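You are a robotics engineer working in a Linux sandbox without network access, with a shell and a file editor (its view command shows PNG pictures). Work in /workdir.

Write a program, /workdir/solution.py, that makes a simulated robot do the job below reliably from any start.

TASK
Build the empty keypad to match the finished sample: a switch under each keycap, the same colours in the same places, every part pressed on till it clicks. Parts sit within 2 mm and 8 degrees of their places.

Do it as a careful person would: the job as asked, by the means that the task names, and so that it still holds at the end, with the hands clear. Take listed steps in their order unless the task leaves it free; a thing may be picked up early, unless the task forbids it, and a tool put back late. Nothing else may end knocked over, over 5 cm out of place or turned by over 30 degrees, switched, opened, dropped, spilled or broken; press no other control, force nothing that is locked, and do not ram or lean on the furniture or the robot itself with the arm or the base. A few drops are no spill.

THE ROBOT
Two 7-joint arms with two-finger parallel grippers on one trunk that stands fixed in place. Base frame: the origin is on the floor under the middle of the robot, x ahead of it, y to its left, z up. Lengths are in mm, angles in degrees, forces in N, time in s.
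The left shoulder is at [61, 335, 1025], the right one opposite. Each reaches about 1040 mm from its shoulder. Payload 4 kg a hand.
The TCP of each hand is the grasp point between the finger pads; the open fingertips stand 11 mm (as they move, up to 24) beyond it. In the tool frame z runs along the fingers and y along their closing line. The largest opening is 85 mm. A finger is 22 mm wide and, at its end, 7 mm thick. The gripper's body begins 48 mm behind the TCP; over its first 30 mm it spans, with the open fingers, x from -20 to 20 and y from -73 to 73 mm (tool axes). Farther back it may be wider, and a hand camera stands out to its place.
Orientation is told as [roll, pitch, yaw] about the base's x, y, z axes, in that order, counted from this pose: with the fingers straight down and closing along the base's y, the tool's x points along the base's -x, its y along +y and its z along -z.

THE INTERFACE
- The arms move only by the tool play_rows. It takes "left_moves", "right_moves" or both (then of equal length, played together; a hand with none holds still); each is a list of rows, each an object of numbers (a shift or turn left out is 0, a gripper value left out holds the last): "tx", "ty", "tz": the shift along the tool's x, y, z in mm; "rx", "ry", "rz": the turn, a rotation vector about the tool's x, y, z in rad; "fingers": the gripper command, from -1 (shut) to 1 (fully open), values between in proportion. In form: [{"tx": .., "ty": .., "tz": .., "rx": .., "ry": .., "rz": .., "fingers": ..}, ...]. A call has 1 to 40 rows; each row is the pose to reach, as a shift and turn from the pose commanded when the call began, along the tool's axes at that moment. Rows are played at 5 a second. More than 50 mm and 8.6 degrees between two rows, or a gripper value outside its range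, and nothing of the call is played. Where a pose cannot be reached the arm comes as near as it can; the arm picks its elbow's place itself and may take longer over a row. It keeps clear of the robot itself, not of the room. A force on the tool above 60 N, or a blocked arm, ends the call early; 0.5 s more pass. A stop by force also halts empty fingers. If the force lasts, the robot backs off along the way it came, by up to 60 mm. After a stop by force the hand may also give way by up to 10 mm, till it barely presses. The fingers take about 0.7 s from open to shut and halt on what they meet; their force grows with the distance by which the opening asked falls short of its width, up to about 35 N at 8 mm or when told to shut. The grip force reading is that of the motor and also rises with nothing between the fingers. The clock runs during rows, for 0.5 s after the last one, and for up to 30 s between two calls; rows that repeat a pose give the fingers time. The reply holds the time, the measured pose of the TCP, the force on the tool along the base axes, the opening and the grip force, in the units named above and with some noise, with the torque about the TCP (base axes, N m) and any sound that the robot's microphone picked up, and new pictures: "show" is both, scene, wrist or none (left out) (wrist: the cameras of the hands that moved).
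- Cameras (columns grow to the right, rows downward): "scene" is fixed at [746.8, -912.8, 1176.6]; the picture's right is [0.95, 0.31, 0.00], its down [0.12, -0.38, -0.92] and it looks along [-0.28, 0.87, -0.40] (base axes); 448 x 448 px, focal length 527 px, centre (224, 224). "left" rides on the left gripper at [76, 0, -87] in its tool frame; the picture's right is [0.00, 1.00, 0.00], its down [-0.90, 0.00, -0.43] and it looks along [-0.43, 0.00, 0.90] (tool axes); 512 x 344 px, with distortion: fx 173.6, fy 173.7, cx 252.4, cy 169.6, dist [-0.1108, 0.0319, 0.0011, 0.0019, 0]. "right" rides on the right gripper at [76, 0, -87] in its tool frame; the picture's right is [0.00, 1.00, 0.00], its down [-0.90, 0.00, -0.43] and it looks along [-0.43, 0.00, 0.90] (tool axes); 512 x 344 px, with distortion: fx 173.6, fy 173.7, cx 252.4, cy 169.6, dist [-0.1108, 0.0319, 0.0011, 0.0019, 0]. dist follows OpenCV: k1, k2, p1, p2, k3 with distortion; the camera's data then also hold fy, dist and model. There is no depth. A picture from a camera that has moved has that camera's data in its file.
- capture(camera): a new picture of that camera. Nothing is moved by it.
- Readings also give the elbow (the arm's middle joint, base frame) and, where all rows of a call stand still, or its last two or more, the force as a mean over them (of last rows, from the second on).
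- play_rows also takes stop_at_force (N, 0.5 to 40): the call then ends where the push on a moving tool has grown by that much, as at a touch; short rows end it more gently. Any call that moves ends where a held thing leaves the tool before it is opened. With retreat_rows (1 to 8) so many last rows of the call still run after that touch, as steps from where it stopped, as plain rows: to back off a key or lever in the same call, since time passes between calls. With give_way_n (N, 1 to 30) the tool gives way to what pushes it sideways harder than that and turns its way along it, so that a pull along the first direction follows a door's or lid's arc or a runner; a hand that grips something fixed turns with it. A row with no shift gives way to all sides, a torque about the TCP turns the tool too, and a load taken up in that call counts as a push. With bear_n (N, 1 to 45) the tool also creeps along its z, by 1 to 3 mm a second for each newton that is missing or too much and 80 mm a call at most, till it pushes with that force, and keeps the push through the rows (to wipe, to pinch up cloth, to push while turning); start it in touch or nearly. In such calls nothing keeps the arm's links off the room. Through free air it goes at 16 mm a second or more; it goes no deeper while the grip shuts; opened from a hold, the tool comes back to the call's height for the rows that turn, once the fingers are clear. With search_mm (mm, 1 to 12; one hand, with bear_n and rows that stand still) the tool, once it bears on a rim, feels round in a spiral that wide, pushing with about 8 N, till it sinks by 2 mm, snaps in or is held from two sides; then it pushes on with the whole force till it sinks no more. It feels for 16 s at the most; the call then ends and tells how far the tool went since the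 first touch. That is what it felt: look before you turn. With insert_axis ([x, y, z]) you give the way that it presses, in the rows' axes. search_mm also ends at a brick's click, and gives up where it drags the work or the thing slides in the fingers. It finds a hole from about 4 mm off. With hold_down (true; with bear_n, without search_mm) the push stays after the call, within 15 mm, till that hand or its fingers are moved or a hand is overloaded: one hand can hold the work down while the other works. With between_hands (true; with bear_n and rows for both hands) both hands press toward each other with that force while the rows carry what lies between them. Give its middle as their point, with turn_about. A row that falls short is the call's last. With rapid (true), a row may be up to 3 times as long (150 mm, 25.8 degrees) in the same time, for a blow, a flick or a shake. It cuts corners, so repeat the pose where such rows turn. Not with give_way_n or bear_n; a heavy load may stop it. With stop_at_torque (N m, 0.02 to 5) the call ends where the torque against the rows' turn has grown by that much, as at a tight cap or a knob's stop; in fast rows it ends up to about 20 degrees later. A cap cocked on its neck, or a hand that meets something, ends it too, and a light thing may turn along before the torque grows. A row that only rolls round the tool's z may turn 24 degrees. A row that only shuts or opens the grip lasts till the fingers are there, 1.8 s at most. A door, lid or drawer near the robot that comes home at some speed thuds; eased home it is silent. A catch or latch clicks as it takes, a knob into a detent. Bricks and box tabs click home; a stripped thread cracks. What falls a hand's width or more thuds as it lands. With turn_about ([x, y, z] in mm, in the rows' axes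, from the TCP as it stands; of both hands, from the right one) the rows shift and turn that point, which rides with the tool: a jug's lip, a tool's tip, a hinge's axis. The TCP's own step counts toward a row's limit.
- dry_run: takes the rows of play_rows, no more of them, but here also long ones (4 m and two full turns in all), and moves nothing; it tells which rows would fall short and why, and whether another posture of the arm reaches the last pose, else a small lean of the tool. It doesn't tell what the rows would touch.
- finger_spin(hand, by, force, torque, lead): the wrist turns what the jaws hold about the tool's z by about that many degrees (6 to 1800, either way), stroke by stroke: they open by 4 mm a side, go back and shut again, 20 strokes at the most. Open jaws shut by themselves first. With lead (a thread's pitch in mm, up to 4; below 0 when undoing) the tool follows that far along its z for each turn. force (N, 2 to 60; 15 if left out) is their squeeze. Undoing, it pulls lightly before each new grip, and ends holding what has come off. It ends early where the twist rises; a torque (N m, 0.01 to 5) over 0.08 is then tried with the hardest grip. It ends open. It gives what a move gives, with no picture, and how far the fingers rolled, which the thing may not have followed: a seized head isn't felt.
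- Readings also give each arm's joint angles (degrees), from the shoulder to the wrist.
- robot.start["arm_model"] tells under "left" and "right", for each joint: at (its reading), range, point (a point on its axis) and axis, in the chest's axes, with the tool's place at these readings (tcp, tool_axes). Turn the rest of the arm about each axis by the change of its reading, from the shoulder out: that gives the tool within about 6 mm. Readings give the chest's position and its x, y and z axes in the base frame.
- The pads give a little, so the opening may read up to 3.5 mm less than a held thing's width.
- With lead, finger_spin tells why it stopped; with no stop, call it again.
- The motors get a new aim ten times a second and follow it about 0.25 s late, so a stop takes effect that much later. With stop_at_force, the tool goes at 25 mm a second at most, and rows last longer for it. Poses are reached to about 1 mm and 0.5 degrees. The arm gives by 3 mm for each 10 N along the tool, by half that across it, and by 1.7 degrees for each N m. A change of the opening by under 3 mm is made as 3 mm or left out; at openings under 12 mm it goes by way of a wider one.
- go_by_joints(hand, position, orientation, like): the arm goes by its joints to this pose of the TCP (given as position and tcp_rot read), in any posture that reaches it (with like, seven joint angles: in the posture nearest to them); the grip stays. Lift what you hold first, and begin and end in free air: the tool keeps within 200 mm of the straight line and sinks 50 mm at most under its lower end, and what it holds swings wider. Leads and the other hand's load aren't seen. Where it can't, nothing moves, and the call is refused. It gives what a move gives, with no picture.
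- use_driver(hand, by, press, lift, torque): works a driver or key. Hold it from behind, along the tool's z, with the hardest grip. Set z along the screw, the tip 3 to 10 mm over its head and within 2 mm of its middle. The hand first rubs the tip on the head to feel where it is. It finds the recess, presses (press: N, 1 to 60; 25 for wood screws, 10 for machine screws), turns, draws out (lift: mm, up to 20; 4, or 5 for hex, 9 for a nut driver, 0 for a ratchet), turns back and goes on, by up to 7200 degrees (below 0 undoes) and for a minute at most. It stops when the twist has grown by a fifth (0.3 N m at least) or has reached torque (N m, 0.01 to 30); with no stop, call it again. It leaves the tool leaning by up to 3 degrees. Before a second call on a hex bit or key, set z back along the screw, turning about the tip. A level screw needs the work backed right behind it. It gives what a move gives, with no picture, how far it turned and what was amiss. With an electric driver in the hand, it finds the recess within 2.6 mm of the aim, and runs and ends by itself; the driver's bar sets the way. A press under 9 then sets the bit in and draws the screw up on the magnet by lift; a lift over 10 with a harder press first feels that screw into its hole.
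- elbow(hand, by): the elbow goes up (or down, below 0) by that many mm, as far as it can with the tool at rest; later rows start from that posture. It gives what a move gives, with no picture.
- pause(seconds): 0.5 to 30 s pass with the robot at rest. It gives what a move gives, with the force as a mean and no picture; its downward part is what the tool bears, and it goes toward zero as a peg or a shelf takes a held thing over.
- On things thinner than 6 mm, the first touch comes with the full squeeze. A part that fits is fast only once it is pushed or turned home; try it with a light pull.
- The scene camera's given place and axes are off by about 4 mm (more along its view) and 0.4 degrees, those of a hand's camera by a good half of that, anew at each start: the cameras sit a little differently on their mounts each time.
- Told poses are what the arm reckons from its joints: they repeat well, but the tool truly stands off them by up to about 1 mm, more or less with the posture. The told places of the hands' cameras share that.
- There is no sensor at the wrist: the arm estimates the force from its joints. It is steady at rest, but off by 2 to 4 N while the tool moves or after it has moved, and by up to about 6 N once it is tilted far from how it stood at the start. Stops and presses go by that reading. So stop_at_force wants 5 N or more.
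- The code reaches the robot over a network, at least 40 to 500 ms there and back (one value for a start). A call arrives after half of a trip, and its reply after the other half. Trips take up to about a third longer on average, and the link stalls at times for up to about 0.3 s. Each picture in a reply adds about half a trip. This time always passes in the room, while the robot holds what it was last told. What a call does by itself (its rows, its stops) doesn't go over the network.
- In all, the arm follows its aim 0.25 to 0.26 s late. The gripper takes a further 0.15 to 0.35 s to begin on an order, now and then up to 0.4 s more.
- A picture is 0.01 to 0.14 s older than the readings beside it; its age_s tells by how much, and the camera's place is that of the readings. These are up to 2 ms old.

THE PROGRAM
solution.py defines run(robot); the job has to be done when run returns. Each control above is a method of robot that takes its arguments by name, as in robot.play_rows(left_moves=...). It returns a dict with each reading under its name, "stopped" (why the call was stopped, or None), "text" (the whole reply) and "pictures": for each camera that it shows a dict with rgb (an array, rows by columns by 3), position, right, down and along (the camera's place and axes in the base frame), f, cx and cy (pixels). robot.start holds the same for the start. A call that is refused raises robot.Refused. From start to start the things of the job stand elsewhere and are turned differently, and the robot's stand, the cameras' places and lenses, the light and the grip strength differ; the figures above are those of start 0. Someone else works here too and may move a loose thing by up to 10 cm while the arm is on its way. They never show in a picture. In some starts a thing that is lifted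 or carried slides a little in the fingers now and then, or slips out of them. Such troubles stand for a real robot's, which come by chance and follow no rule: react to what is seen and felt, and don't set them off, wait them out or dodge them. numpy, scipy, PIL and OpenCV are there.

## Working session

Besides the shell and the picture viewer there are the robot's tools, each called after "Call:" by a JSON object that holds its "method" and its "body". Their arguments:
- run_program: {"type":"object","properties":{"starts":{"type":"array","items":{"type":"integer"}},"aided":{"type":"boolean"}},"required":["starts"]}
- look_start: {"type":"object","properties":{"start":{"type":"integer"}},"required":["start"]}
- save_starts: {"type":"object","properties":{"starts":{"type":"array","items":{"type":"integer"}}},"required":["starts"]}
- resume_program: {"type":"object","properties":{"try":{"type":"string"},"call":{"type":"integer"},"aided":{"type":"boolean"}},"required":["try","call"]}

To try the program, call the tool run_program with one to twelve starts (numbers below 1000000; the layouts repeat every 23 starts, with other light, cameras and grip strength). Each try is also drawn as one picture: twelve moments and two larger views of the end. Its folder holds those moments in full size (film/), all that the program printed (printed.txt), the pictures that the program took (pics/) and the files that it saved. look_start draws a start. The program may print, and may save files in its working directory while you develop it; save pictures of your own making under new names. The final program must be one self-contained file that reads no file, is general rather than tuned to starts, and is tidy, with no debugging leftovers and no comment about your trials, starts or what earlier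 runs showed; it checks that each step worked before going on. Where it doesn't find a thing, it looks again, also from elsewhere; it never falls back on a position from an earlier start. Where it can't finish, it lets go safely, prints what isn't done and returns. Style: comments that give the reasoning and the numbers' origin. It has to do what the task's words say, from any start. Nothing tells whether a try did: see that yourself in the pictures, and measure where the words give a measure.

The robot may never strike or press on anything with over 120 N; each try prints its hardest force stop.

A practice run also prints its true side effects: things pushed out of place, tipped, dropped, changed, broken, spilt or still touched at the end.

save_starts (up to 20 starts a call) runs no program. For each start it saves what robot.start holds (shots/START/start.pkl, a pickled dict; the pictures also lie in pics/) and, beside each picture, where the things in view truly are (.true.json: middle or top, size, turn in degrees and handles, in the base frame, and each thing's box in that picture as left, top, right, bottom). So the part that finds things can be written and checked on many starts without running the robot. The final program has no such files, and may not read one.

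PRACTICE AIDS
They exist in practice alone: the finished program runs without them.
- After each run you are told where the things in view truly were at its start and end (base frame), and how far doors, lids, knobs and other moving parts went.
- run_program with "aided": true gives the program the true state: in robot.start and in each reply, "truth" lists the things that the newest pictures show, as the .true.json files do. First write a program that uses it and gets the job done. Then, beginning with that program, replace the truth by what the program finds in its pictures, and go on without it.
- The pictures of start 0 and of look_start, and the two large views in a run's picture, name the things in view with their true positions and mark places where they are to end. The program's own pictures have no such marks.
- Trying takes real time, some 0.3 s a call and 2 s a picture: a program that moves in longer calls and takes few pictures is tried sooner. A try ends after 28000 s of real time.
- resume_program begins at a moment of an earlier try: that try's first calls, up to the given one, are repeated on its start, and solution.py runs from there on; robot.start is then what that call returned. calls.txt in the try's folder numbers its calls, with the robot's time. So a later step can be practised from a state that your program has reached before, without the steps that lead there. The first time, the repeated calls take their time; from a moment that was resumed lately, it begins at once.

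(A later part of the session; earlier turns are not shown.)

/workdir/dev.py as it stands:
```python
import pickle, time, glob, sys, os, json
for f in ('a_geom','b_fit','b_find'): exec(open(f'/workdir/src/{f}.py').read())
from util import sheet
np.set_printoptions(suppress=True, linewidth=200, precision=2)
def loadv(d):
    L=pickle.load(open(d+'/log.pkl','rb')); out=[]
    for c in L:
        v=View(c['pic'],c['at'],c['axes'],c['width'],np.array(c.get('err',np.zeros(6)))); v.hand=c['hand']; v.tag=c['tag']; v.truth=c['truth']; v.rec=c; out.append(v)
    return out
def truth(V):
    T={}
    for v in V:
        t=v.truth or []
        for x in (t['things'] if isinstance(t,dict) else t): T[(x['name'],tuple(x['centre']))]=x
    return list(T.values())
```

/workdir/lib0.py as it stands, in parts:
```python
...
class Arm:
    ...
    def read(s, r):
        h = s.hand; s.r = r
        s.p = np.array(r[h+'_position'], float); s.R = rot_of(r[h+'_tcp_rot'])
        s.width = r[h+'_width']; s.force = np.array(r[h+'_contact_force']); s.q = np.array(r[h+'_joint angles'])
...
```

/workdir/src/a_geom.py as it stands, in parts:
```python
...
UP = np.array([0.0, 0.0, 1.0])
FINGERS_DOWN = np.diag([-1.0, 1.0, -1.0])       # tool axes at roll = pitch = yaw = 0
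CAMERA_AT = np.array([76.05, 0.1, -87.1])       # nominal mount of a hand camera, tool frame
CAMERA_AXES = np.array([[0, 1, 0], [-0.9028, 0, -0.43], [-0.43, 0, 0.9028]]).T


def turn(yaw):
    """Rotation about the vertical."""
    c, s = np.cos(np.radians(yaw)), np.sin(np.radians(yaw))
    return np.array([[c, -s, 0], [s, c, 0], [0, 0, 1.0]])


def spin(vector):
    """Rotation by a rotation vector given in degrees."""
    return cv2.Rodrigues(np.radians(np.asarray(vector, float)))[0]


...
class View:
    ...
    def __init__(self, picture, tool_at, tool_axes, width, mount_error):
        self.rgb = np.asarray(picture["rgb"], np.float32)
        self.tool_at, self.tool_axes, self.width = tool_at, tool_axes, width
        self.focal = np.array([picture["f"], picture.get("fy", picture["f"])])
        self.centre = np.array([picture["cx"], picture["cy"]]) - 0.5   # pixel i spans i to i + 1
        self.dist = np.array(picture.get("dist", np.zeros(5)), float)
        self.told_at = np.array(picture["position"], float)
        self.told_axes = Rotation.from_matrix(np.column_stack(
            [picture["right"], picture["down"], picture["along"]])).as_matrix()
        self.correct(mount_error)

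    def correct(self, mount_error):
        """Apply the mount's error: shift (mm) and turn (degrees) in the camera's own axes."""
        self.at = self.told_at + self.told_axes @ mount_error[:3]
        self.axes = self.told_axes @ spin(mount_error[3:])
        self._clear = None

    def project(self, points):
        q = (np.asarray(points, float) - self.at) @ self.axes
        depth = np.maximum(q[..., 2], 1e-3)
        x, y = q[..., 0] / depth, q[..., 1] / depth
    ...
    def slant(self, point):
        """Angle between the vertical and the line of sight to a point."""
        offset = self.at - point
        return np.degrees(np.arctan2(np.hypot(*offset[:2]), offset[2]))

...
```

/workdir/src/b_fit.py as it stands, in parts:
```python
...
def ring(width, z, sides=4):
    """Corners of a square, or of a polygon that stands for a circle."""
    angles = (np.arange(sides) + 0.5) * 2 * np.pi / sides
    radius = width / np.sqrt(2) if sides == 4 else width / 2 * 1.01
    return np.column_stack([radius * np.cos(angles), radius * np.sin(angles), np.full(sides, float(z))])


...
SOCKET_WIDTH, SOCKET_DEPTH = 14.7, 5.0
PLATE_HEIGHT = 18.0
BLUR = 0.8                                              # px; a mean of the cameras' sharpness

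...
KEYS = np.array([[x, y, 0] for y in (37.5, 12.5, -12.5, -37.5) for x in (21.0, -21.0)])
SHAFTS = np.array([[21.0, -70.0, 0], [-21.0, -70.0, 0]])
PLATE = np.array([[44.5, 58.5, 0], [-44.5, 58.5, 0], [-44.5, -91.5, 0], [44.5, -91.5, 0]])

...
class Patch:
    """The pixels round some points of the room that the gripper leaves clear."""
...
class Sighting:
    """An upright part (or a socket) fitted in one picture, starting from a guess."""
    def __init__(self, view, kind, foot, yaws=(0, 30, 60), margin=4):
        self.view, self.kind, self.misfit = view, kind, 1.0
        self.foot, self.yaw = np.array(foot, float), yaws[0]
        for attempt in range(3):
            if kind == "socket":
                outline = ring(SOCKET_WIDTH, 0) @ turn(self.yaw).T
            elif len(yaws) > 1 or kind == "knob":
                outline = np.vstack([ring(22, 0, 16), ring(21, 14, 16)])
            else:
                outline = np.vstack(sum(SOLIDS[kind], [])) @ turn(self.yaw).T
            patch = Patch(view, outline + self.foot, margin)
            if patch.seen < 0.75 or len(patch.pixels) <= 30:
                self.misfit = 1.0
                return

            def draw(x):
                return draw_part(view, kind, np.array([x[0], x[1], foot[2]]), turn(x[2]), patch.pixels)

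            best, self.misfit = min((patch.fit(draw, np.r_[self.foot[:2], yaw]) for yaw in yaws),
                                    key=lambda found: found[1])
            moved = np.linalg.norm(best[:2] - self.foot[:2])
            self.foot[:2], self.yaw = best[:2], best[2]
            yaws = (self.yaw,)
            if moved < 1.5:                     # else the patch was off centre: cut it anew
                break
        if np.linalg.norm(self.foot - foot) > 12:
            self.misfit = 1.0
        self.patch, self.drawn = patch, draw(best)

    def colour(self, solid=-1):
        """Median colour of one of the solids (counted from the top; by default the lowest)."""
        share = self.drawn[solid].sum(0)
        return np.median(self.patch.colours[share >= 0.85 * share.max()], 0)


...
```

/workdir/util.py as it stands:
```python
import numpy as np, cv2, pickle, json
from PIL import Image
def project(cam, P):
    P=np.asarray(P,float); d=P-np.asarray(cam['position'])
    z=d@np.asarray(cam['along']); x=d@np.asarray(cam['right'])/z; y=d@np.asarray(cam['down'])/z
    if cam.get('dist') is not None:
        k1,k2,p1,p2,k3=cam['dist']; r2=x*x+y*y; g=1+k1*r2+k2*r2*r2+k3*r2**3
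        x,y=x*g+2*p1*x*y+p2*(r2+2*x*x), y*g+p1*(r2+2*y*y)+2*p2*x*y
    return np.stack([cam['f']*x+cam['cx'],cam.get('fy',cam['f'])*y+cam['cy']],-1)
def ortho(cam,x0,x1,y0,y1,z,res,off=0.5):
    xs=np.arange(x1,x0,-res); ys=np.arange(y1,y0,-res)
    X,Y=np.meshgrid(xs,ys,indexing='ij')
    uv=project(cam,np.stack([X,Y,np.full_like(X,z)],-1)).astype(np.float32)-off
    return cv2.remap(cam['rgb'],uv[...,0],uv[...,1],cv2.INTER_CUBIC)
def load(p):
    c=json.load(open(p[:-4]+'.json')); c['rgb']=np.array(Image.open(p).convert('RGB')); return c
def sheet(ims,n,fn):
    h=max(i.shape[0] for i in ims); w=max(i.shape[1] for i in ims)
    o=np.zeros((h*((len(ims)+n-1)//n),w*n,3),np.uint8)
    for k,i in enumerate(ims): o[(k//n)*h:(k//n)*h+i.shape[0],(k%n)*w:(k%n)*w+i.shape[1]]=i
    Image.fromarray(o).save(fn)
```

```bash
cd /workdir; cat > src/b_find.py <<'EOF'


# ---------------------------------------------------------------------------- finding things

CELL = 1.5                                      # mm per pixel of the maps of the bench
MAP_X, MAP_Y = np.arange(420, 930, CELL), np.arange(-620, 620, CELL)
MAP_GRID = np.stack(np.meshgrid(MAP_X, MAP_Y, indexing="ij"), -1)


def bench_map(views, z):
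    """Top view at height z, as tints; NaN where nothing was seen.

    The median over the views drops glare and the hand's shadow, which move with the camera."""
    points = np.dstack([MAP_GRID, np.full(MAP_GRID.shape[:2], z)])
    layers = np.full((len(views), *points.shape), np.nan, np.float32)
    for layer, view in zip(layers, views):
        offset = view.at - points
        steep = np.hypot(offset[..., 0], offset[..., 1]) < 1.2 * offset[..., 2]     # up to 50 degrees' slant
        flat = np.full(MAP_GRID.shape, -9, np.float32)
        flat[steep] = view.project(points[steep])
        clear = cv2.erode(view.clear().astype(np.uint8), np.ones((7, 7), np.uint8))
        seen = cv2.remap(clear, flat, None, cv2.INTER_NEAREST) > 0
        layer[seen] = view.tint(cv2.remap(view.rgb, flat, None, cv2.INTER_LINEAR,
                                          borderMode=cv2.BORDER_REPLICATE)[seen])
    layers.sort(0)                              # NaN sorts last
    count = np.isfinite(layers).sum(0, keepdims=True)
    middle = [np.take_along_axis(layers, np.maximum(k, 0), 0)[0] for k in ((count - 1) // 2, count // 2)]
    return (middle[0] + middle[1]) / 2


def tint_at(tints, point):
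    """Median tint of a map within 4 mm of a point."""
    return np.nanmedian(tints[np.linalg.norm(MAP_GRID - point[:2], axis=2) < 4], 0)


def tint_gap(a, b):
    """How unlike two tints are. Hue counts most, as shade and glare change the brightness."""
    gap = np.asarray(a) - b
    brightness = gap.mean(-1)
    return np.hypot(np.linalg.norm(gap - brightness[..., None], axis=-1), 0.35 * brightness)


def blueness(tints):
    """0 for wood, about 0.5 for white or grey things, more for the blue-grey plates."""
    return tints[..., 2] - tints[..., 0]


def beyond(corners, pose, points):
    """How far points lie outside a rectangle that is given in a keypad's frame."""
    local = (points - pose[:2]) @ turn(pose[2])[:2, :2]
    return np.maximum(local - corners.max(0), corners.min(0) - local).max(-1)


def find_keypads(views, last=None):
    """Rough poses (x, y, yaw) of the sample and of the keypad to build; None if not both are seen.

    With their last poses given, each is sought near its own, as they come to look alike."""
    plate_map, cap_map = bench_map(views, PLATE_Z + 2), bench_map(views, SAMPLE_TOP - 3)
    plate = np.clip((blueness(plate_map) - 0.25) / 0.35, 0, 1)
    green = np.clip((plate_map[..., 1] - plate_map[..., 0] - 0.35) / 0.25, 0, 1)    # the board in a socket
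    vivid = np.clip((np.ptp(cap_map - GREY, axis=2) - 0.6) / 0.4, 0, 1)             # coloured caps
    plate, green, vivid = (np.nan_to_num(m).astype(np.float32) for m in (plate, green, vivid))
    reach = np.arange(-76, 77) * CELL
    grid = np.stack(np.meshgrid(reach, reach, indexing="ij"), -1)
    poses = []
    for k, feature in enumerate((vivid, green if last is None else np.maximum(green, vivid))):
        barred = np.zeros(plate.shape, bool)
        for other in poses or (last or [])[1:]:
            barred |= np.linalg.norm(MAP_GRID - other[:2], axis=2) < 70
        if last is not None:
            barred |= np.linalg.norm(MAP_GRID - last[k][:2], axis=2) > 130
        best = (0.3, None)                      # a keypad scores 0.5 or more, other things under 0.3
        for yaw in np.arange(-180, 180, 3) if last is None else last[k][2] + np.arange(-45, 46, 3):
            outside = beyond(PLATE, np.array([0, 0, yaw]), grid)
            local = grid @ turn(yaw)[:2, :2]
            to_key = np.maximum(*(np.abs(local[..., i, None] - np.unique(KEYS[:, i])).min(2) for i in (0, 1)))
            keys, between = to_key < 6, (to_key > 11) & (outside < -2)
            border = (outside > 4) & (outside < 12)
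            # The keys tell which keypad it is; the plate's outline tells where its knobs' end is.
            score = cv2.filter2D(feature, -1, np.float32(keys / keys.sum() - between / between.sum()))
            score += cv2.filter2D(plate, -1, np.float32(between / between.sum() - border / border.sum())) / 2
            score[barred] = 0
            at = np.unravel_index(score.argmax(), score.shape)
            if score[at] > best[0]:
                best = (score[at], np.array([*MAP_GRID[at], yaw], float))
        if best[1] is None:
            return None
        poses.append(best[1])
    return poses


def on_pad(pose, local):
    """A place on the plate of the keypad to build, in the base frame."""
    return np.asarray(local) @ turn(pose[2]).T + [pose[0], pose[1], PLATE_Z]


def sight_keys(view, pose, built):
    """Fit whatever each key in view now shows. Gives {key: sighting}, good and bad."""
    sightings = {}
    for key, place in enumerate(on_pad(pose, KEYS)):
        kind = built[key] or "socket"
        if view.slant(place) < 48:
            sighting = Sighting(view, kind, place + SEAT[kind] * UP, (pose[2],), margin=3)
            if sighting.in_view:
                sightings[key] = sighting
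    return sightings


def locate_pad(view, pose, built, near=None):
    """The keypad's pose from one picture, truest near a point; the keys that agree; how many don't."""
    for attempt in range(3):
        seen = sight_keys(view, pose, built)
        good = [key for key in seen if seen[key].misfit < 0.45]
        if len(good) < 2:
            return pose, {}, len(seen)
        feet = np.array([seen[key].foot for key in good])[:, :2]
        weights = 1 / np.hypot(1, np.linalg.norm(feet - (view.at if near is None else near)[:2], axis=1) / 45)

        def misses(x):
            return on_pad(x, KEYS[good])[:, :2] - feet

        before = pose
        pose = least_squares(lambda x: np.r_[(misses(x) * weights[:, None]).ravel(), 0.05 * (x[2] - before[2])],
                             pose, loss="soft_l1", f_scale=0.2).x
        if np.linalg.norm(pose - before) < 1.5:     # else the fits began too far off: do them again
            break
    agreed = {key: seen[key] for key, miss in zip(good, misses(pose)) if np.linalg.norm(miss) < 1.2}
    return pose, agreed, len(seen) - len(agreed)


def calibrate(views, pose):
    """Mount errors of the hand cameras and the empty keypad's pose, from its sockets in all views.

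    views: {hand: its views}. Gives None if a camera saw too few sockets."""
    errors = {hand: np.zeros(6) for hand in views}
    for attempt in range(2):                    # the second round finds sockets that the first missed
        marks = []
        for hand, own in views.items():
            for view in own:
                agreed = locate_pad(view, pose, [None] * len(KEYS))[1]
                if len(agreed) >= 4:
                    marks.append((hand, view, list(agreed), view.project([s.foot for s in agreed.values()])))

        def misses(x):
            errors.update(zip(views, x[3:].reshape(-1, 6)))
            # Mounts are off by about 3 mm and 0.3 degrees; the fits by about 0.2 px.
            gaps = [x[3:] / np.tile([3, 3, 3, 0.3, 0.3, 0.3], len(views))]
            for hand, view, keys, pixels in marks:
                view.correct(errors[hand])
                gaps.append((view.project(on_pad(x, KEYS[keys])) - pixels).ravel() / 0.2)
            return np.concatenate(gaps)

        found = least_squares(misses, np.concatenate([pose, *errors.values()]), loss="soft_l1").x
        misses(found)
        pose = found[:3]
        for hand, own in views.items():
            for view in own:
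                view.correct(errors[hand])
    if min(sum(mark[0] == hand for mark in marks) for hand in views) < 3:
        return None
    return pose, errors


def spots(tints, sample, pad):
    """Places where a map shows a part-sized patch that is unlike the wood round it."""
    odd = np.clip(np.nan_to_num(tint_gap(tints, 0), nan=1) / 0.35, 0, 1).astype(np.float32)
    odd[(beyond(CARD, sample, MAP_GRID) < 4) | (beyond(PLATE, pad, MAP_GRID) < 4)] = 0
    radius = np.hypot(*np.mgrid[-15:16, -15:16]) * CELL
    core, rim = (cv2.filter2D(odd, -1, np.float32(zone / zone.sum()))
                 for zone in (radius < 9, (radius > 16) & (radius < 22)))
    score = core - rim
    peaks = (score == cv2.dilate(score, np.uint8(radius < 13))) & (score > 0.25)
    return MAP_GRID[peaks], score[peaks]
EOF
python3 - <<'EOF'
import re
p='/workdir/src/a_geom.py'; s=open(p).read()
s=s.replace('''CAMERA_AT = np.array([76.05, 0.1, -87.1])       # nominal mount of a hand camera, tool frame
CAMERA_AXES = np.array([[0, 1, 0], [-0.9028, 0, -0.43], [-0.43, 0, 0.9028]]).T
''','')
s=s.replace('''        self.correct(mount_error)

    def correct''','''        self.correct(mount_error)
        self._clear = None
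        logs = np.log(self.rgb[::4, ::4] + 12).reshape(-1, 3)
        warmth = logs[:, 0] - logs[:, 2]
        self.wood = np.median(logs[(warmth > 0.2) & (warmth < 0.9)], 0)

    def tint(self, colours):
        """Log colour over that of the bench's wood, which takes out exposure and colour cast."""
        return np.log(colours + 12) - self.wood

    def correct''')
s=s.replace('''spin(mount_error[3:])
        self._clear = None
''','''spin(mount_error[3:])
''')
open(p,'w').write(s)
p='/workdir/src/b_fit.py'; s=open(p).read()
s=s.replace('''PLATE_HEIGHT = 18.0
''','''SEAT = {"socket": 0.0, "switch": -5.0, "cap": 7.0, "knob": 2.0}     # a fitted part's foot over the plate
TABLE = 750.0                                           # the bench's height
PLATE_Z = TABLE + 18                                    # top of the empty keypad
SAMPLE_TOP = TABLE + 44                                 # top of the sample's caps; it stands on a 6 mm card
GREY = np.array([-0.2, 0, 0.45])                        # tint of white and grey things
''')
s=s.replace('''PLATE = np.array([[44.5, 58.5, 0], [-44.5, 58.5, 0], [-44.5, -91.5, 0], [44.5, -91.5, 0]])''','''PLATE = np.array([[-44.5, -91.5], [44.5, 58.5]])
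CARD = np.array([[-75, -97], [50, 64]])''')
s=s.replace('''            if patch.seen < 0.75 or len(patch.pixels) <= 30:
''','''            self.in_view = attempt > 0 or (patch.seen >= 0.75 and len(patch.pixels) > 30)
            if patch.seen < 0.75 or len(patch.pixels) <= 30:
''')
open(p,'w').write(s)
EOF
cat > t_f.py <<'EOF'
from dev import *
from PIL import Image
ims=[]
for st in (0,2,3):
    V=loadv(f'runs/007_start{st}'); S=[v for v in V if v.tag!='cal']
    t=time.time(); r=find_keypads(S); print(st,r,time.time()-t)
    t=time.time(); pose,err=calibrate({h:[v for v in V if v.hand==h] for h in('left','right')},r[1]); print(pose,err,time.time()-t)
    t=time.time(); r=find_keypads(S,[r[0],pose]); print(r,time.time()-t)
    M=bench_map(S,761); P,sc=spots(M,r[0],pose)
    im=np.clip(np.exp(np.nan_to_num(M,nan=-3))*[190,155,105]-12,0,255).astype(np.uint8).copy()
    def px(p): return (int(round((p[1]-MAP_Y[0])/CELL)),int(round((p[0]-MAP_X[0])/CELL)))
    for p,s in zip(P,sc): cv2.circle(im,px(p),12,(255,0,255),1); cv2.putText(im,'%d'%(s*100),(px(p)[0]+10,px(p)[1]-8),0,0.3,(0,0,255))
    for c,po in((CARD,r[0]),(PLATE,r[0]),(PLATE,pose)):
        q=np.array([[c[0,0],c[0,1],0],[c[0,0],c[1,1],0],[c[1,0],c[1,1],0],[c[1,0],c[0,1],0]]); cv2.polylines(im,[np.array([px(p) for p in on_pad(po,q)])],True,(0,255,0))
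    ims.append(im)
Image.fromarray(np.vstack(ims)).resize((1240,1530),Image.LANCZOS).save('v/a.png')
EOF
export OMP_NUM_THREADS=1; python3 t_f.py
```

```text
0 [array([ 693., -224.,    0.]), array([702. , -42.5,   0. ])] 8.684710502624512
[700.59 -44.04  -0.05] {'left': array([ 3.36, -0.47, -1.12, -0.04, -0.06, -0.15]), 'right': array([ 0.9 ,  2.31,  3.13, -0.31, -0.15,  0.43])} 2.434235095977783
[array([ 688.5, -224. ,    0. ]), array([699.  , -44.  ,  -0.05])] 2.760876178741455
2 [array([ 775.5, -375.5,  -15. ]), array([750. , -93.5,   0. ])] 8.155904531478882
[749.95 -94.01   0.01] {'left': array([ 1.87,  2.  , -2.52, -0.23,  0.03,  0.14]), 'right': array([-1.55,  1.81, -0.88,  0.08,  0.2 , -0.06])} 1.3671376705169678
[array([ 774., -374.,  -12.]), array([748.5 , -93.5 ,   0.01])] 2.815570116043091
3 [array([ 738., -230.,    6.]), array([751.5,   4. ,   0. ])] 9.177932500839233
[749.73   6.64  -0.01] {'left': array([-1.56, -0.11,  3.62, -0.22, -0.29,  0.01]), 'right': array([-1.92,  0.52, -3.78, -0.19,  0.33, -0.34])} 1.7544052600860596
[array([ 738., -230.,    6.]), array([750.  ,   7.  ,  -0.01])] 2.4733142852783203
```

View /workdir/v/a.png

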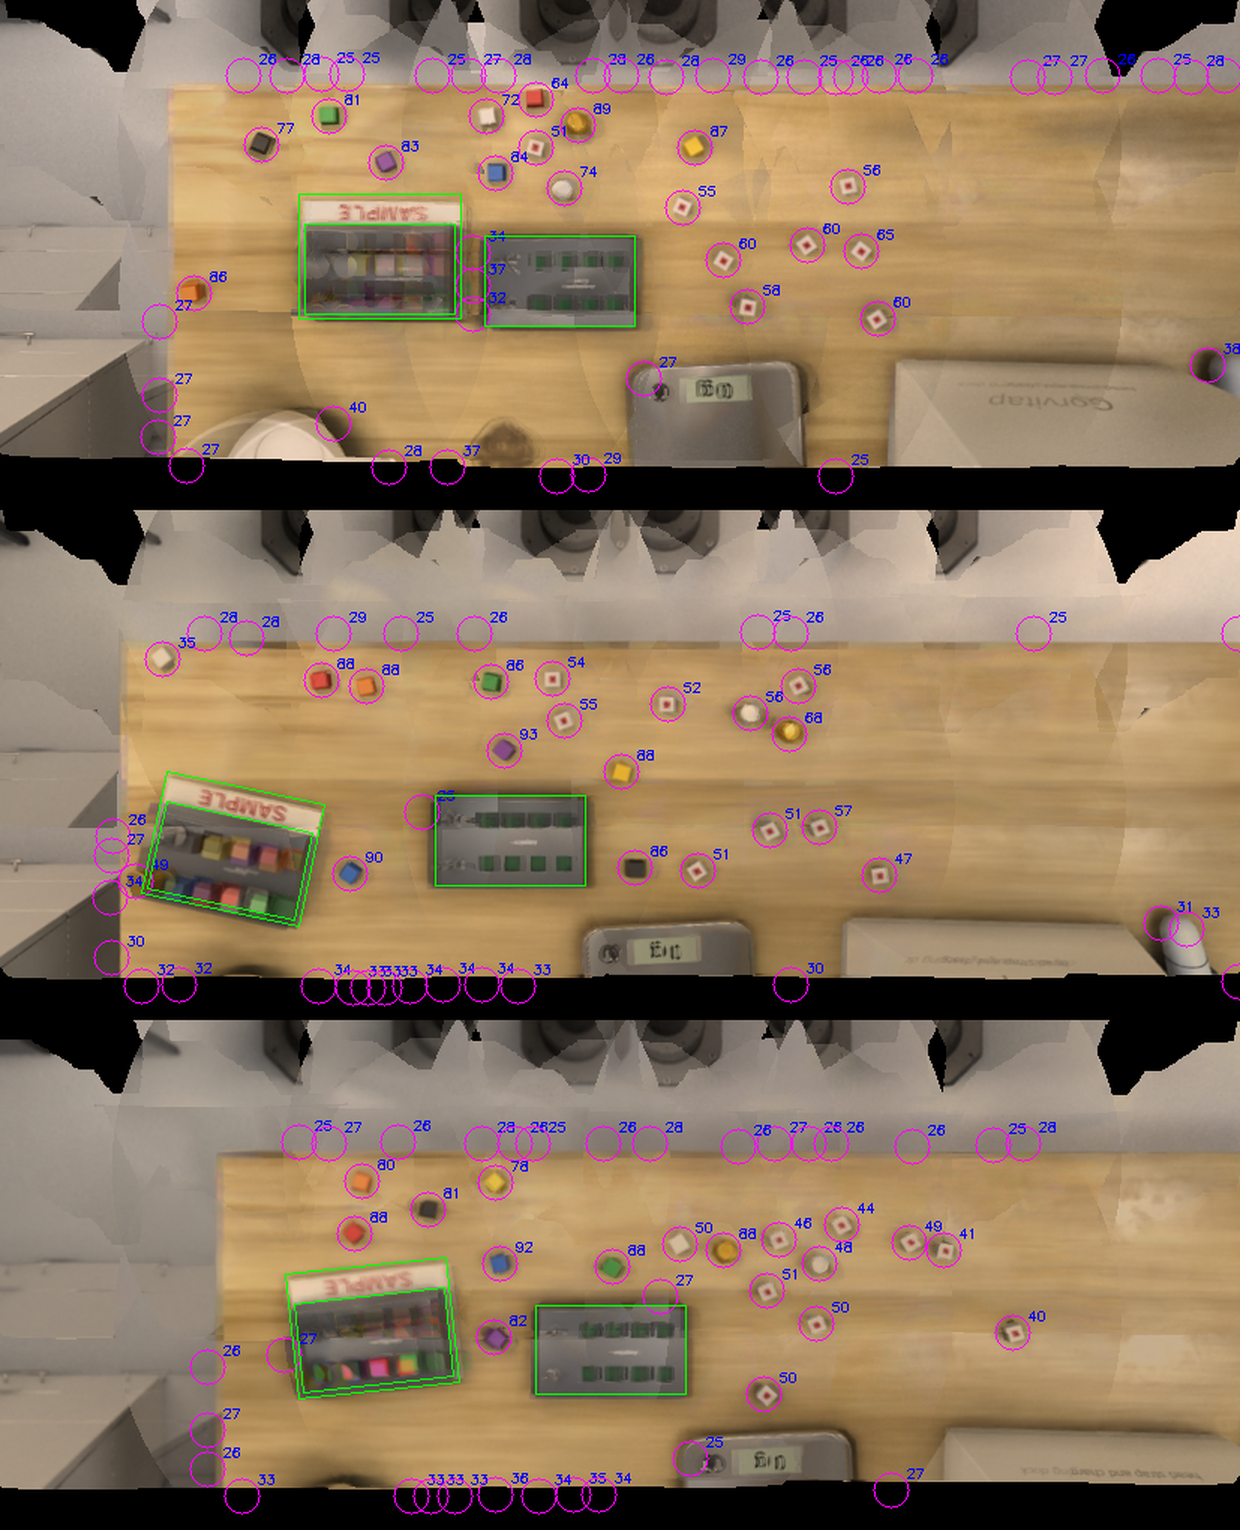

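```bash
cd /workdir; python3 - <<'EOF'
p='/workdir/src/b_find.py'; s=open(p).read()
s=s[:s.index('def spots(')]+'''def spots(tints, sample, pad):
    """Places where a map shows a part-sized patch that is unlike the wood round it."""
    tints = np.where(np.isfinite(tints), tints, GREY).astype(np.float32)
    tints[(beyond(CARD, sample, MAP_GRID) < 3) | (beyond(PLATE, pad, MAP_GRID) < 3)] = 0
    core, fine = cv2.blur(tints, (9, 9)), cv2.blur(tints, (5, 5))
    around = np.array([np.roll(fine, np.round(step[:2] / CELL).astype(int), (0, 1)) for step in ring(37, 0, 8)])
    # An edge is like its surroundings on three sides of eight or more; a part is not.
    score = np.sort(tint_gap(around, core), 0)[2] * (np.sort(tint_gap(around, 0), 0)[2] < 0.25)
    score = cv2.blur(np.minimum(score, tint_gap(core, 0)).astype(np.float32), (3, 3))
    peaks = (score == cv2.dilate(score, np.uint8(np.hypot(*np.mgrid[-9:10, -9:10]) < 9))) & (score > 0.11)
    return MAP_GRID[peaks], score[peaks]
'''
open(p,'w').write(s)
EOF
cat > t_i.py <<'EOF'
from dev import *
for st in (0,2,3):
    V=loadv(f'runs/007_start{st}'); S=[v for v in V if v.tag!='cal']; T=truth(V)
    r=find_keypads(S); pose,err=calibrate({h:[v for v in V if v.hand==h] for h in('left','right')},r[1]); r=find_keypads(S,[r[0],pose])
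    M=bench_map(S,761); P,sc=spots(M,r[0],pose); t=time.time()
    rows=[]
    for p,s in zip(P,sc):
        foot=np.r_[p,750]; tt=min(T,key=lambda t:np.linalg.norm(t['centre'][:2]-p)); name=tt['name'][:8] if np.linalg.norm(tt['centre'][:2]-p)<8 else '-'
        vs=[v for v in sorted(S,key=lambda v:v.slant(foot)) if Patch(v,ring(22,5)+foot,4).seen>0.95][:3]
        if not vs: continue
        o=''
        for kind in('switch','cap','knob'):
            G=[Sighting(v,kind,foot,(0,45) if kind!='knob' else (0,)) for v in vs]
            o+=' %.2f/%.1f'%(np.mean([g.misfit for g in G]),np.std([g.foot for g in G],0).sum())
            if kind=='switch' and G[0].misfit<1:
                g=G[0]; red=g.view.tint(g.colour(1))-g.view.tint(g.colour(2)); o+='(%.2f)'%(red[0]-red[1])
        rows.append('%-8s %.2f%s %s'%(name,s,o,tint_at(M,p) if 'key sw' not in name else ''))
    print(st,time.time()-t); print('\n'.join(sorted(rows)))
    C=bench_map(S,SAMPLE_TOP); print(np.array([tint_at(C,q) for q in on_pad(r[0],np.vstack([KEYS,SHAFTS]))]).reshape(5,6))
EOF
export OMP_NUM_THREADS=1; python3 t_i.py 2>&1 | grep -v Warn
```

```text
0 115.99399828910828
-        0.12 0.66/5.6(-0.01) 0.64/7.2 0.74/2.5 [-0.3  -0.29 -0.07]
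-        0.12 0.72/4.8(0.01) 0.67/5.6 0.79/6.1 [-0.27 -0.18  0.05]
-        0.12 0.77/13.8(0.03) 0.84/15.8 0.84/10.6 [-0.23 -0.25 -0.3 ]
-        0.12 0.79/13.8(0.01) 0.87/20.3 0.68/4.1 [-0.25 -0.22 -0.07]
-        0.13 0.57/0.0(0.00) 0.48/0.0 0.42/0.0 [-0.5  -0.39 -0.12]
-        0.13 0.77/10.9(-0.01) 0.81/12.6 0.77/9.9 [0.21 0.25 0.4 ]
-        0.13 0.81/10.9 0.88/13.6 0.81/7.5 [-0.4  -0.39 -0.27]
-        0.13 0.82/15.2(-0.00) 0.73/14.0 0.83/8.1 [0.12 0.2  0.38]
-        0.13 0.92/13.8(0.02) 1.00/27.8 0.87/11.9 [-0.35 -0.35 -0.46]
-        0.14 0.55/9.4(-0.01) 0.53/6.4 0.66/3.7 [-0.32 -0.28 -0.15]
-        0.14 0.61/6.1(-0.01) 0.60/5.6 0.72/6.3 [-0.07 -0.02  0.15]
-        0.14 0.62/4.9(0.02) 0.80/15.5 0.87/6.5 [-0.11 -0.1   0.01]
-        0.14 0.64/3.7(0.00) 0.63/3.4 0.75/4.7 [0.15 0.21 0.38]
-        0.14 0.64/6.5(-0.00) 0.65/10.4 0.89/6.6 [-0.06  0.    0.16]
-        0.14 0.64/7.6(0.00) 0.64/7.6 0.69/7.3 [0.17 0.17 0.38]
-        0.14 0.66/5.3(-0.01) 0.64/10.3 0.71/8.5 [0.1  0.18 0.38]
-        0.14 0.67/4.5(0.00) 0.79/10.2 0.80/3.7 [-0.05  0.01  0.17]
-        0.14 0.72/18.1 0.80/18.5 0.82/15.1 [-0.01  0.03  0.23]
-        0.14 0.73/1.4(0.02) 0.79/18.1 0.91/7.7 [-0.13 -0.13 -0.04]
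-        0.14 0.73/6.3(0.02) 0.87/19.3 0.90/15.1 [-0.4  -0.4  -0.34]
-        0.14 0.77/10.1 0.76/18.5 0.82/10.0 [0.1  0.18 0.33]
-        0.14 0.78/10.3(-0.02) 0.73/7.8 0.88/10.4 [-0.04  0.04  0.24]
-        0.14 0.78/2.4(0.01) 0.87/12.6 0.86/14.1 [0.03 0.1  0.3 ]
-        0.14 0.79/6.7(0.01) 0.73/9.5 0.89/11.9 [0.04 0.04 0.17]
-        0.14 0.80/10.5 0.76/15.0 0.86/8.0 [-0.15 -0.11  0.02]
-        0.14 0.80/10.5 0.90/17.4 0.86/12.4 [-0.04  0.04  0.25]
-        0.14 0.81/5.5(-0.00) 0.89/10.5 0.91/11.3 [0.09 0.16 0.32]
-        0.14 0.82/16.1 0.93/13.3 0.94/9.4 [-0.01  0.01  0.19]
-        0.14 0.86/8.1(0.09) 0.77/9.1 0.73/6.4 [-0.59 -0.35 -0.34]
-        0.14 0.89/16.5 0.75/17.6 0.91/24.6 [0.09 0.16 0.32]
-        0.14 0.92/18.8(0.02) 0.83/11.1 0.89/9.9 [0.03 0.05 0.17]
-        0.14 0.92/29.3(0.00) 0.93/23.9 0.95/14.3 [-0.01  0.01  0.2 ]
-        0.14 0.96/11.5(0.01) 0.94/6.5 0.92/5.0 [0.09 0.15 0.36]
-        0.14 0.97/22.9(0.00) 0.97/24.1 0.94/9.8 [-0.    0.06  0.21]
-        0.14 1.00/0.0 0.58/0.0 0.79/0.0 [-0.16 -0.13 -0.01]
-        0.14 1.00/18.4 1.00/26.7 1.00/15.4 [-0.09 -0.07  0.04]
-        0.14 1.00/20.7 1.00/25.8 0.94/25.8 [0.02 0.07 0.18]
-        0.15 0.61/0.0(-0.01) 0.58/0.0 0.71/0.0 [-0.12  0.01  0.33]
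-        0.15 0.64/3.8(0.04) 0.64/12.4 0.81/10.4 [0.05 0.11 0.26]
-        0.15 0.64/5.8(-0.00) 0.56/6.2 0.77/1.8 [-0.25 -0.2  -0.09]
-        0.15 0.76/7.2(0.00) 0.92/24.4 0.89/12.5 [0.07 0.1  0.23]
-        0.15 0.82/15.3(0.01) 0.74/14.2 0.91/16.6 [-0.05 -0.05  0.07]
-        0.15 0.82/18.7(-0.00) 0.87/12.5 0.98/16.1 [-0.01  0.11  0.39]
-        0.15 0.88/7.0(0.01) 0.71/3.6 0.82/5.5 [0.01 0.11 0.36]
-        0.15 0.91/11.4(-0.01) 0.89/11.6 0.91/15.2 [-0.19 -0.08  0.2 ]
-        0.15 0.92/11.6 0.83/22.5 1.00/7.4 [0.08 0.12 0.29]
-        0.16 0.53/9.2(-0.02) 0.83/10.3 0.74/7.6 [-0.4  -0.34 -0.17]
-        0.16 0.69/5.3(0.01) 0.75/6.7 0.89/7.6 [-0.5  -0.46 -0.35]
-        0.16 0.76/15.8(0.00) 0.87/18.2 0.94/15.9 [-0.11  0.    0.31]
-        0.16 1.00/18.5 1.00/19.3 0.95/9.3 [-0.79 -0.76 -0.73]
-        0.17 0.81/12.9(-0.02) 0.89/10.0 0.81/12.3 [-0.96 -0.93 -0.89]
-        0.18 0.86/4.1(-0.01) 1.00/3.9 0.91/11.9 [-0.09  0.04  0.35]
-        0.19 0.72/7.2 0.56/7.6 0.65/7.7 [-0.89 -0.85 -0.81]
-        0.21 0.65/6.6(0.01) 0.66/5.7 0.89/11.8 [-0.88 -0.86 -0.82]
-        0.26 0.31/1.9(0.00) 0.36/1.2 0.23/1.0 [0.18 0.29 0.6 ]
-        0.31 1.00/0.0 1.00/0.0 0.51/0.0 [-1.27 -1.26 -1.17]
-        0.49 0.46/1.9(0.00) 0.44/1.3 0.31/0.7 [ 0.18  0.09 -0.41]
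black ke 0.32 0.19/0.5(0.01) 0.11/1.5 0.27/1.2 [-0.66 -0.56 -0.28]
blue key 0.77 0.15/0.7(-0.02) 0.07/1.1 0.28/0.8 [-0.63 -0.18  0.58]
green ke 0.41 0.17/0.9(-0.03) 0.08/1.3 0.30/2.4 [-0.43  0.18 -0.03]
key swit 0.15 0.17/0.5(0.46) 0.50/0.4 0.60/2.0 
key swit 0.17 0.18/0.5(0.50) 0.49/0.9 0.54/3.0 
key swit 0.18 0.12/0.3(0.34) 0.47/0.9 0.52/2.9 
key swit 0.18 0.21/0.5(0.48) 0.57/1.3 0.62/2.1 
key swit 0.19 0.14/0.4(0.34) 0.48/0.9 0.54/2.5 
key swit 0.19 0.18/0.3(0.26) 0.50/0.8 0.55/2.2 
key swit 0.20 0.15/0.2(0.45) 0.42/0.7 0.46/3.1 
key swit 0.20 0.17/0.5(0.34) 0.46/0.7 0.54/2.2 
orange k 0.52 0.32/0.9(0.01) 0.20/1.1 0.37/1.2 [ 0.2  -0.1  -0.42]
purple k 0.53 0.22/0.9(0.00) 0.13/0.8 0.36/0.6 [-0.13 -0.38  0.45]
red keyc 0.48 0.14/1.1(0.02) 0.09/0.7 0.30/2.2 [ 0.22 -0.45 -0.24]
white ke 0.28 0.14/0.6(0.00) 0.10/0.5 0.35/2.0 [0.27 0.38 0.67]
yellow k 0.49 0.21/1.3(-0.00) 0.15/0.6 0.34/2.0 [ 0.31  0.29 -0.34]
[[-0.75 -0.04 -0.3   0.24 -0.14 -0.53]
 [ 0.22  0.32  0.59 -0.22 -0.52  0.41]
 [ 0.02 -0.75 -0.53  0.24  0.3  -0.24]
 [-0.86 -0.41  0.38 -0.92 -0.81 -0.5 ]
 [ 0.21  0.15 -0.36 -0.12  0.01  0.32]]
2 103.35027599334717
-        0.11 0.63/6.4(0.01) 0.56/3.4 0.71/4.7 [-0.29 -0.22 -0.04]
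-        0.11 0.72/10.2 0.81/18.3 0.67/8.1 [-0.11 -0.06  0.14]
-        0.11 0.72/2.4(0.00) 0.60/9.1 0.73/4.9 [-0.13 -0.08  0.09]
-        0.12 0.60/8.1(-0.01) 0.52/5.1 0.67/3.6 [-0.27 -0.2  -0.03]
-        0.12 0.66/6.2(0.01) 0.71/8.0 0.73/1.2 [-0.29 -0.22 -0.03]
-        0.12 0.73/13.4(-0.00) 0.84/10.3 0.80/8.8 [-0.32 -0.24 -0.06]
-        0.12 0.75/12.3 0.76/9.1 0.78/8.4 [-0.15 -0.11  0.08]
-        0.12 0.76/7.9(0.01) 0.62/6.0 0.76/6.1 [-0.46 -0.51 -0.57]
-        0.12 0.78/11.7(0.00) 0.77/13.0 0.75/3.9 [-0.07  0.03  0.1 ]
-        0.12 0.83/14.9 0.83/15.2 0.76/11.3 [-0.29 -0.21  0.  ]
-        0.12 0.84/11.5(-0.00) 0.89/11.2 0.89/16.6 [-0.05 -0.01  0.11]
-        0.12 0.90/18.8 0.86/18.7 1.00/15.8 [-0.14 -0.12  0.02]
-        0.12 0.90/8.6(-0.01) 0.73/10.8 0.82/7.2 [-0.13 -0.1   0.03]
-        0.12 1.00/24.6 0.87/19.8 0.89/15.5 [-0.12 -0.06  0.1 ]
-        0.13 0.54/4.3(-0.01) 0.55/5.1 0.59/4.4 [-0.01  0.06  0.23]
-        0.13 0.58/5.5(-0.01) 0.84/7.6 0.67/2.6 [-0.08 -0.04  0.14]
-        0.13 0.60/4.9(0.01) 0.60/3.8 0.68/2.6 [0.01 0.06 0.15]
-        0.13 0.63/2.2(0.01) 0.91/8.4 0.78/6.8 [-0.03  0.04  0.24]
-        0.13 0.63/3.1(-0.00) 0.55/4.2 0.62/4.3 [0.02 0.1  0.25]
-        0.13 0.66/3.5(-0.03) 0.62/6.2 0.87/12.0 [-0.05 -0.02  0.1 ]
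-        0.13 0.67/9.7(0.01) 0.77/17.4 0.80/7.9 [-0.18 -0.17 -0.09]
-        0.13 0.68/4.9(-0.00) 0.85/19.3 0.80/3.1 [-0.23 -0.17 -0.06]
-        0.13 0.71/2.7(-0.00) 0.79/12.2 0.73/2.9 [-0.06  0.04  0.13]
-        0.13 0.71/6.0(0.00) 0.68/9.4 0.83/13.3 [-0.09 -0.04  0.15]
-        0.13 0.76/1.7(0.01) 0.94/13.3 0.79/1.2 [-0.16 -0.15 -0.01]
-        0.13 0.82/13.0(0.01) 0.86/11.5 0.86/11.5 [-0.23 -0.19 -0.05]
-        0.13 0.84/9.7(-0.01) 0.86/13.2 0.91/14.3 [-0.11 -0.04  0.09]
-        0.13 0.91/12.8(0.02) 0.93/16.2 0.82/8.8 [-0.02 -0.    0.15]
-        0.13 0.91/22.1(0.00) 0.84/22.8 0.85/12.9 [-0.22 -0.23 -0.16]
-        0.13 0.92/14.1(0.00) 0.77/12.1 0.85/7.9 [-0.14 -0.03  0.22]
-        0.13 1.00/26.0 0.78/14.7 0.92/17.3 [-0.04  0.01  0.13]
-        0.13 1.00/27.8 0.91/29.6 0.84/13.7 [0.01 0.04 0.14]
-        0.14 0.64/8.7(0.03) 0.63/9.0 0.79/4.6 [-0.08  0.03  0.19]
-        0.14 0.74/11.9(0.03) 0.81/15.3 0.77/7.5 [-0.15 -0.12  0.02]
-        0.14 0.75/11.6 0.71/11.6 0.78/12.3 [0.01 0.08 0.2 ]
-        0.14 0.75/6.8(-0.01) 0.77/13.1 0.87/7.5 [-0.3  -0.3  -0.15]
-        0.14 0.82/9.7 0.82/10.4 0.64/7.1 [0.1  0.11 0.3 ]
-        0.14 0.84/16.1(0.02) 0.88/24.1 0.92/18.5 [-0.21 -0.09  0.05]
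-        0.14 1.00/2.8 1.00/8.4 0.79/5.0 [-0.18 -0.13  0.06]
-        0.15 0.67/11.2(0.05) 0.77/7.9 0.91/8.4 [-0.41 -0.36 -0.21]
-        0.15 0.69/5.7(0.02) 0.63/11.6 0.71/5.6 [-0.28 -0.19  0.02]
-        0.15 0.69/7.9(-0.01) 0.68/7.6 0.83/0.9 [-0.59 -0.56 -0.4 ]
-        0.15 0.77/7.3(-0.03) 0.84/10.1 0.88/6.3 [-0.4  -0.38 -0.3 ]
-        0.15 0.82/13.0 0.80/13.6 0.88/6.5 [-0.38 -0.29 -0.09]
-        0.16 0.31/0.0(0.00) 0.31/0.0 0.37/0.0 [0.01 0.16 0.46]
-        0.16 0.65/6.4(-0.01) 0.79/2.7 0.83/2.4 [-0.33 -0.23  0.02]
-        0.16 0.72/8.5(-0.06) 0.74/8.7 0.71/5.3 [-0.33 -0.29 -0.08]
-        0.16 0.77/6.2(0.03) 0.86/12.7 0.86/6.8 [-0.44 -0.44 -0.41]
-        0.17 0.61/0.0(-0.01) 0.47/0.0 0.59/0.0 [-0.48 -0.36 -0.09]
-        0.17 0.61/8.0(-0.02) 0.62/6.9 0.66/6.9 [-0.18 -0.08  0.18]
-        0.19 0.58/0.0(0.00) 0.44/0.0 0.33/0.0 [-0.01  0.09  0.34]
-        0.20 0.65/0.0(-0.01) 0.60/0.0 0.53/0.0 [-0.49 -0.37 -0.09]
-        0.21 0.21/4.1(0.01) 0.28/4.4 0.15/1.4 [0.23 0.32 0.55]
-        0.21 0.53/3.8(-0.01) 0.49/6.9 0.60/8.1 [-0.75 -0.64 -0.38]
-        0.30 0.71/8.0 0.70/7.5 0.77/9.5 [-0.26 -0.34 -0.67]
-        0.32 1.00/0.0 0.33/0.0 0.29/0.0 [-1.39 -1.32 -1.2 ]
-        0.41 0.33/3.5(-0.03) 0.35/3.8 0.25/0.7 [ 0.07  0.06 -0.47]
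black ke 0.36 0.11/0.9(-0.02) 0.04/0.4 0.22/4.9 [-0.93 -0.81 -0.52]
blue key 0.88 0.17/0.8(-0.04) 0.09/0.9 0.27/1.9 [-0.86 -0.3   0.49]
green ke 0.45 0.15/1.0(-0.03) 0.06/0.7 0.25/2.7 [-0.64  0.01 -0.22]
key swit 0.14 0.16/0.8(0.44) 0.51/1.2 0.53/2.8 
key swit 0.15 0.10/0.7(0.51) 0.43/0.2 0.48/2.5 
key swit 0.15 0.14/0.5(0.49) 0.44/0.7 0.54/0.8 
key swit 0.15 0.16/0.4(0.52) 0.51/0.7 0.59/1.2 
key swit 0.15 0.18/0.8(0.43) 0.55/1.0 0.61/1.7 
key swit 0.16 0.16/0.7(0.45) 0.47/0.6 0.51/1.5 
key swit 0.17 0.14/0.6(0.44) 0.49/0.3 0.53/2.6 
key swit 0.18 0.11/0.7(0.40) 0.45/0.8 0.51/2.6 
orange k 0.39 0.16/1.2(0.00) 0.09/0.6 0.29/0.4 [ 0.23 -0.09 -0.32]
purple k 0.59 0.17/0.9(0.01) 0.09/0.6 0.25/0.4 [-0.26 -0.58  0.34]
red keyc 0.51 0.14/1.0(0.03) 0.06/0.8 0.27/1.9 [ 0.18 -0.5  -0.29]
white ke 0.14 0.16/0.8(0.00) 0.13/0.6 0.31/2.4 [0.23 0.32 0.54]
yellow k 0.55 0.22/0.8(-0.01) 0.14/0.8 0.34/0.9 [ 0.24  0.19 -0.59]
[[-0.84 -0.05 -0.38  0.15 -0.23 -0.58]
 [ 0.19  0.28  0.51 -0.32 -0.61  0.29]
 [ 0.1  -0.8  -0.61  0.19  0.21 -0.39]
 [-0.92 -0.34  0.46 -0.83 -0.74 -0.45]
 [-0.34 -0.47 -1.1   0.02  0.12  0.38]]
3 95.28344869613647
-        0.11 0.46/2.3(-0.01) 0.46/2.0 0.67/4.4 [-0.41 -0.39 -0.33]
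-        0.11 0.77/11.4(0.01) 0.77/14.3 0.67/4.7 [-0.38 -0.3  -0.13]
-        0.11 0.77/5.2(-0.01) 0.69/10.4 0.80/5.5 [-0.36 -0.21 -0.2 ]
-        0.11 0.85/11.6(0.01) 0.88/8.4 0.90/9.2 [-0.21 -0.1   0.05]
-        0.12 0.42/6.2(0.00) 0.52/5.2 0.77/8.3 [-0.37 -0.29 -0.11]
-        0.12 0.65/2.9(-0.00) 0.57/4.4 0.69/2.9 [-0.54 -0.55 -0.51]
-        0.12 0.67/4.8(0.01) 0.83/8.4 1.00/10.9 [-0.55 -0.55 -0.55]
-        0.12 0.70/6.5(0.01) 1.00/4.6 0.71/2.3 [-0.34 -0.27 -0.09]
-        0.12 0.78/4.9 1.00/2.0 0.73/1.6 [-0.59 -0.59 -0.52]
-        0.12 0.79/9.0(0.03) 0.65/7.3 0.67/0.4 [-0.42 -0.38 -0.2 ]
-        0.13 0.50/5.1(0.00) 0.49/5.6 0.58/7.4 [-0.01  0.04  0.26]
-        0.13 0.67/8.0(0.00) 0.75/10.7 0.74/4.3 [-0.16 -0.14  0.05]
-        0.13 0.69/4.3(0.00) 0.76/9.1 0.80/10.1 [-0.16 -0.11  0.01]
-        0.13 0.71/6.1(0.02) 0.76/17.0 0.72/5.1 [-0.14 -0.11  0.  ]
-        0.13 0.80/9.4(0.02) 0.81/15.1 0.72/5.5 [-0.24 -0.14 -0.06]
-        0.13 0.84/22.5 0.84/23.1 0.78/14.9 [-0.22 -0.13  0.01]
-        0.13 0.86/8.4 0.63/2.9 1.00/15.3 [-0.19 -0.11 -0.01]
-        0.13 0.95/15.2(0.00) 1.00/24.6 0.85/14.6 [-0.13 -0.08  0.1 ]
-        0.14 0.63/7.6(0.00) 0.73/14.2 0.83/8.4 [0.01 0.02 0.18]
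-        0.14 0.69/8.0(-0.01) 0.87/10.9 0.86/8.5 [-0.29 -0.27 -0.12]
-        0.14 0.71/2.1(0.02) 0.67/3.3 0.71/0.7 [-0.24 -0.14 -0.07]
-        0.14 0.72/3.9(-0.01) 0.84/15.5 0.77/11.1 [-0.23 -0.16 -0.03]
-        0.14 0.75/7.8 0.70/12.1 0.69/5.9 [0.03 0.11 0.26]
-        0.14 0.77/11.5(0.01) 0.54/9.3 0.70/6.2 [-0.15 -0.1   0.04]
-        0.14 0.77/12.9 0.66/6.7 0.82/11.1 [-0.47 -0.49 -0.25]
-        0.14 0.77/16.3 0.74/18.8 0.80/15.6 [-0.08 -0.01  0.18]
-        0.14 0.78/10.5 0.79/9.2 0.91/12.6 [-0.24 -0.2   0.02]
-        0.14 0.79/15.5(0.03) 0.86/19.3 0.83/16.0 [-0.18 -0.16  0.01]
-        0.14 0.81/12.6(-0.00) 0.93/15.3 0.76/8.2 [-0.27 -0.25 -0.09]
-        0.14 0.81/8.3(0.04) 0.73/14.0 0.74/5.5 [-0.17 -0.08  0.09]
-        0.14 0.82/13.2 0.83/11.4 0.77/9.1 [-0.2  -0.13  0.06]
-        0.14 0.90/16.0 0.90/16.1 0.82/10.8 [-0.16 -0.12  0.08]
-        0.14 0.95/10.7 1.00/12.5 0.83/8.9 [-0.23 -0.15  0.03]
-        0.14 1.00/19.9 1.00/24.9 0.90/18.0 [-0.08 -0.04  0.13]
-        0.14 1.00/26.5 1.00/25.7 1.00/27.0 [-0.11 -0.1   0.07]
-        0.15 0.60/2.5(-0.00) 1.00/17.5 0.74/10.2 [-0.39 -0.35 -0.22]
-        0.15 0.64/5.7(-0.01) 0.70/6.3 0.82/2.2 [-0.3  -0.23 -0.08]
-        0.15 0.79/13.0(0.01) 0.79/12.9 0.67/7.6 [-0.29 -0.21  0.  ]
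-        0.15 0.88/7.6(-0.06) 0.84/13.1 0.92/9.6 [-0.46 -0.38 -0.3 ]
-        0.15 0.90/8.1(-0.02) 0.92/7.7 0.73/10.8 [-0.35 -0.26  0.02]
-        0.16 0.34/4.3(0.00) 0.38/4.7 0.27/1.3 [0.09 0.17 0.42]
-        0.16 0.73/4.3(-0.08) 0.82/16.5 0.84/1.8 [-0.44 -0.42 -0.31]
-        0.18 0.55/8.2(0.08) 0.57/7.0 0.68/6.4 [-0.85 -0.79 -0.63]
-        0.19 0.79/10.6(-0.14) 0.70/14.7 0.72/4.7 [-0.73 -0.67 -0.5 ]
-        0.49 0.46/1.2(-0.01) 0.42/1.1 0.23/0.7 [ 0.06 -0.03 -0.63]
black ke 0.33 0.10/0.8(-0.02) 0.06/1.0 0.19/2.2 [-0.88 -0.78 -0.48]
blue key 0.83 0.10/0.8(-0.03) 0.06/1.0 0.23/1.0 [-0.87 -0.33  0.46]
green ke 0.44 0.16/1.7(-0.08) 0.09/0.4 0.23/0.5 [-0.77 -0.04 -0.31]
key swit 0.11 0.17/0.9(0.20) 0.52/0.4 0.54/1.3 
key swit 0.12 0.15/0.9(0.55) 0.49/0.9 0.51/1.3 
key swit 0.13 0.19/0.9(0.35) 0.54/0.9 0.55/2.2 
key swit 0.14 0.17/1.3(0.53) 0.51/0.8 0.55/1.9 
key swit 0.15 0.18/1.2(0.48) 0.49/1.5 0.47/3.1 
key swit 0.15 0.21/2.8(0.48) 0.51/2.0 0.56/2.9 
key swit 0.20 0.12/1.0(0.37) 0.42/1.3 0.44/3.3 
orange k 0.35 0.19/0.8(0.01) 0.12/1.0 0.25/1.4 [ 0.23 -0.07 -0.29]
purple k 0.59 0.17/1.4(0.02) 0.10/0.7 0.27/1.7 [-0.28 -0.53  0.34]
red keyc 0.50 0.15/0.8(0.05) 0.11/1.1 0.22/0.8 [ 0.15 -0.61 -0.39]
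white ke 0.18 0.19/0.9(0.00) 0.16/1.1 0.30/2.7 [0.16 0.24 0.45]
yellow k 0.37 0.18/1.1(-0.01) 0.11/0.9 0.26/0.8 [ 0.22  0.25 -0.24]
[[-0.72 -0.02 -0.26  0.21 -0.18 -0.56]
 [ 0.22  0.33  0.57 -0.3  -0.53  0.31]
 [ 0.09 -0.7  -0.49  0.18  0.15 -0.47]
 [-0.89 -0.32  0.49 -0.85 -0.73 -0.43]
 [-0.01 -0.1  -0.71  0.24  0.33  0.57]]
```

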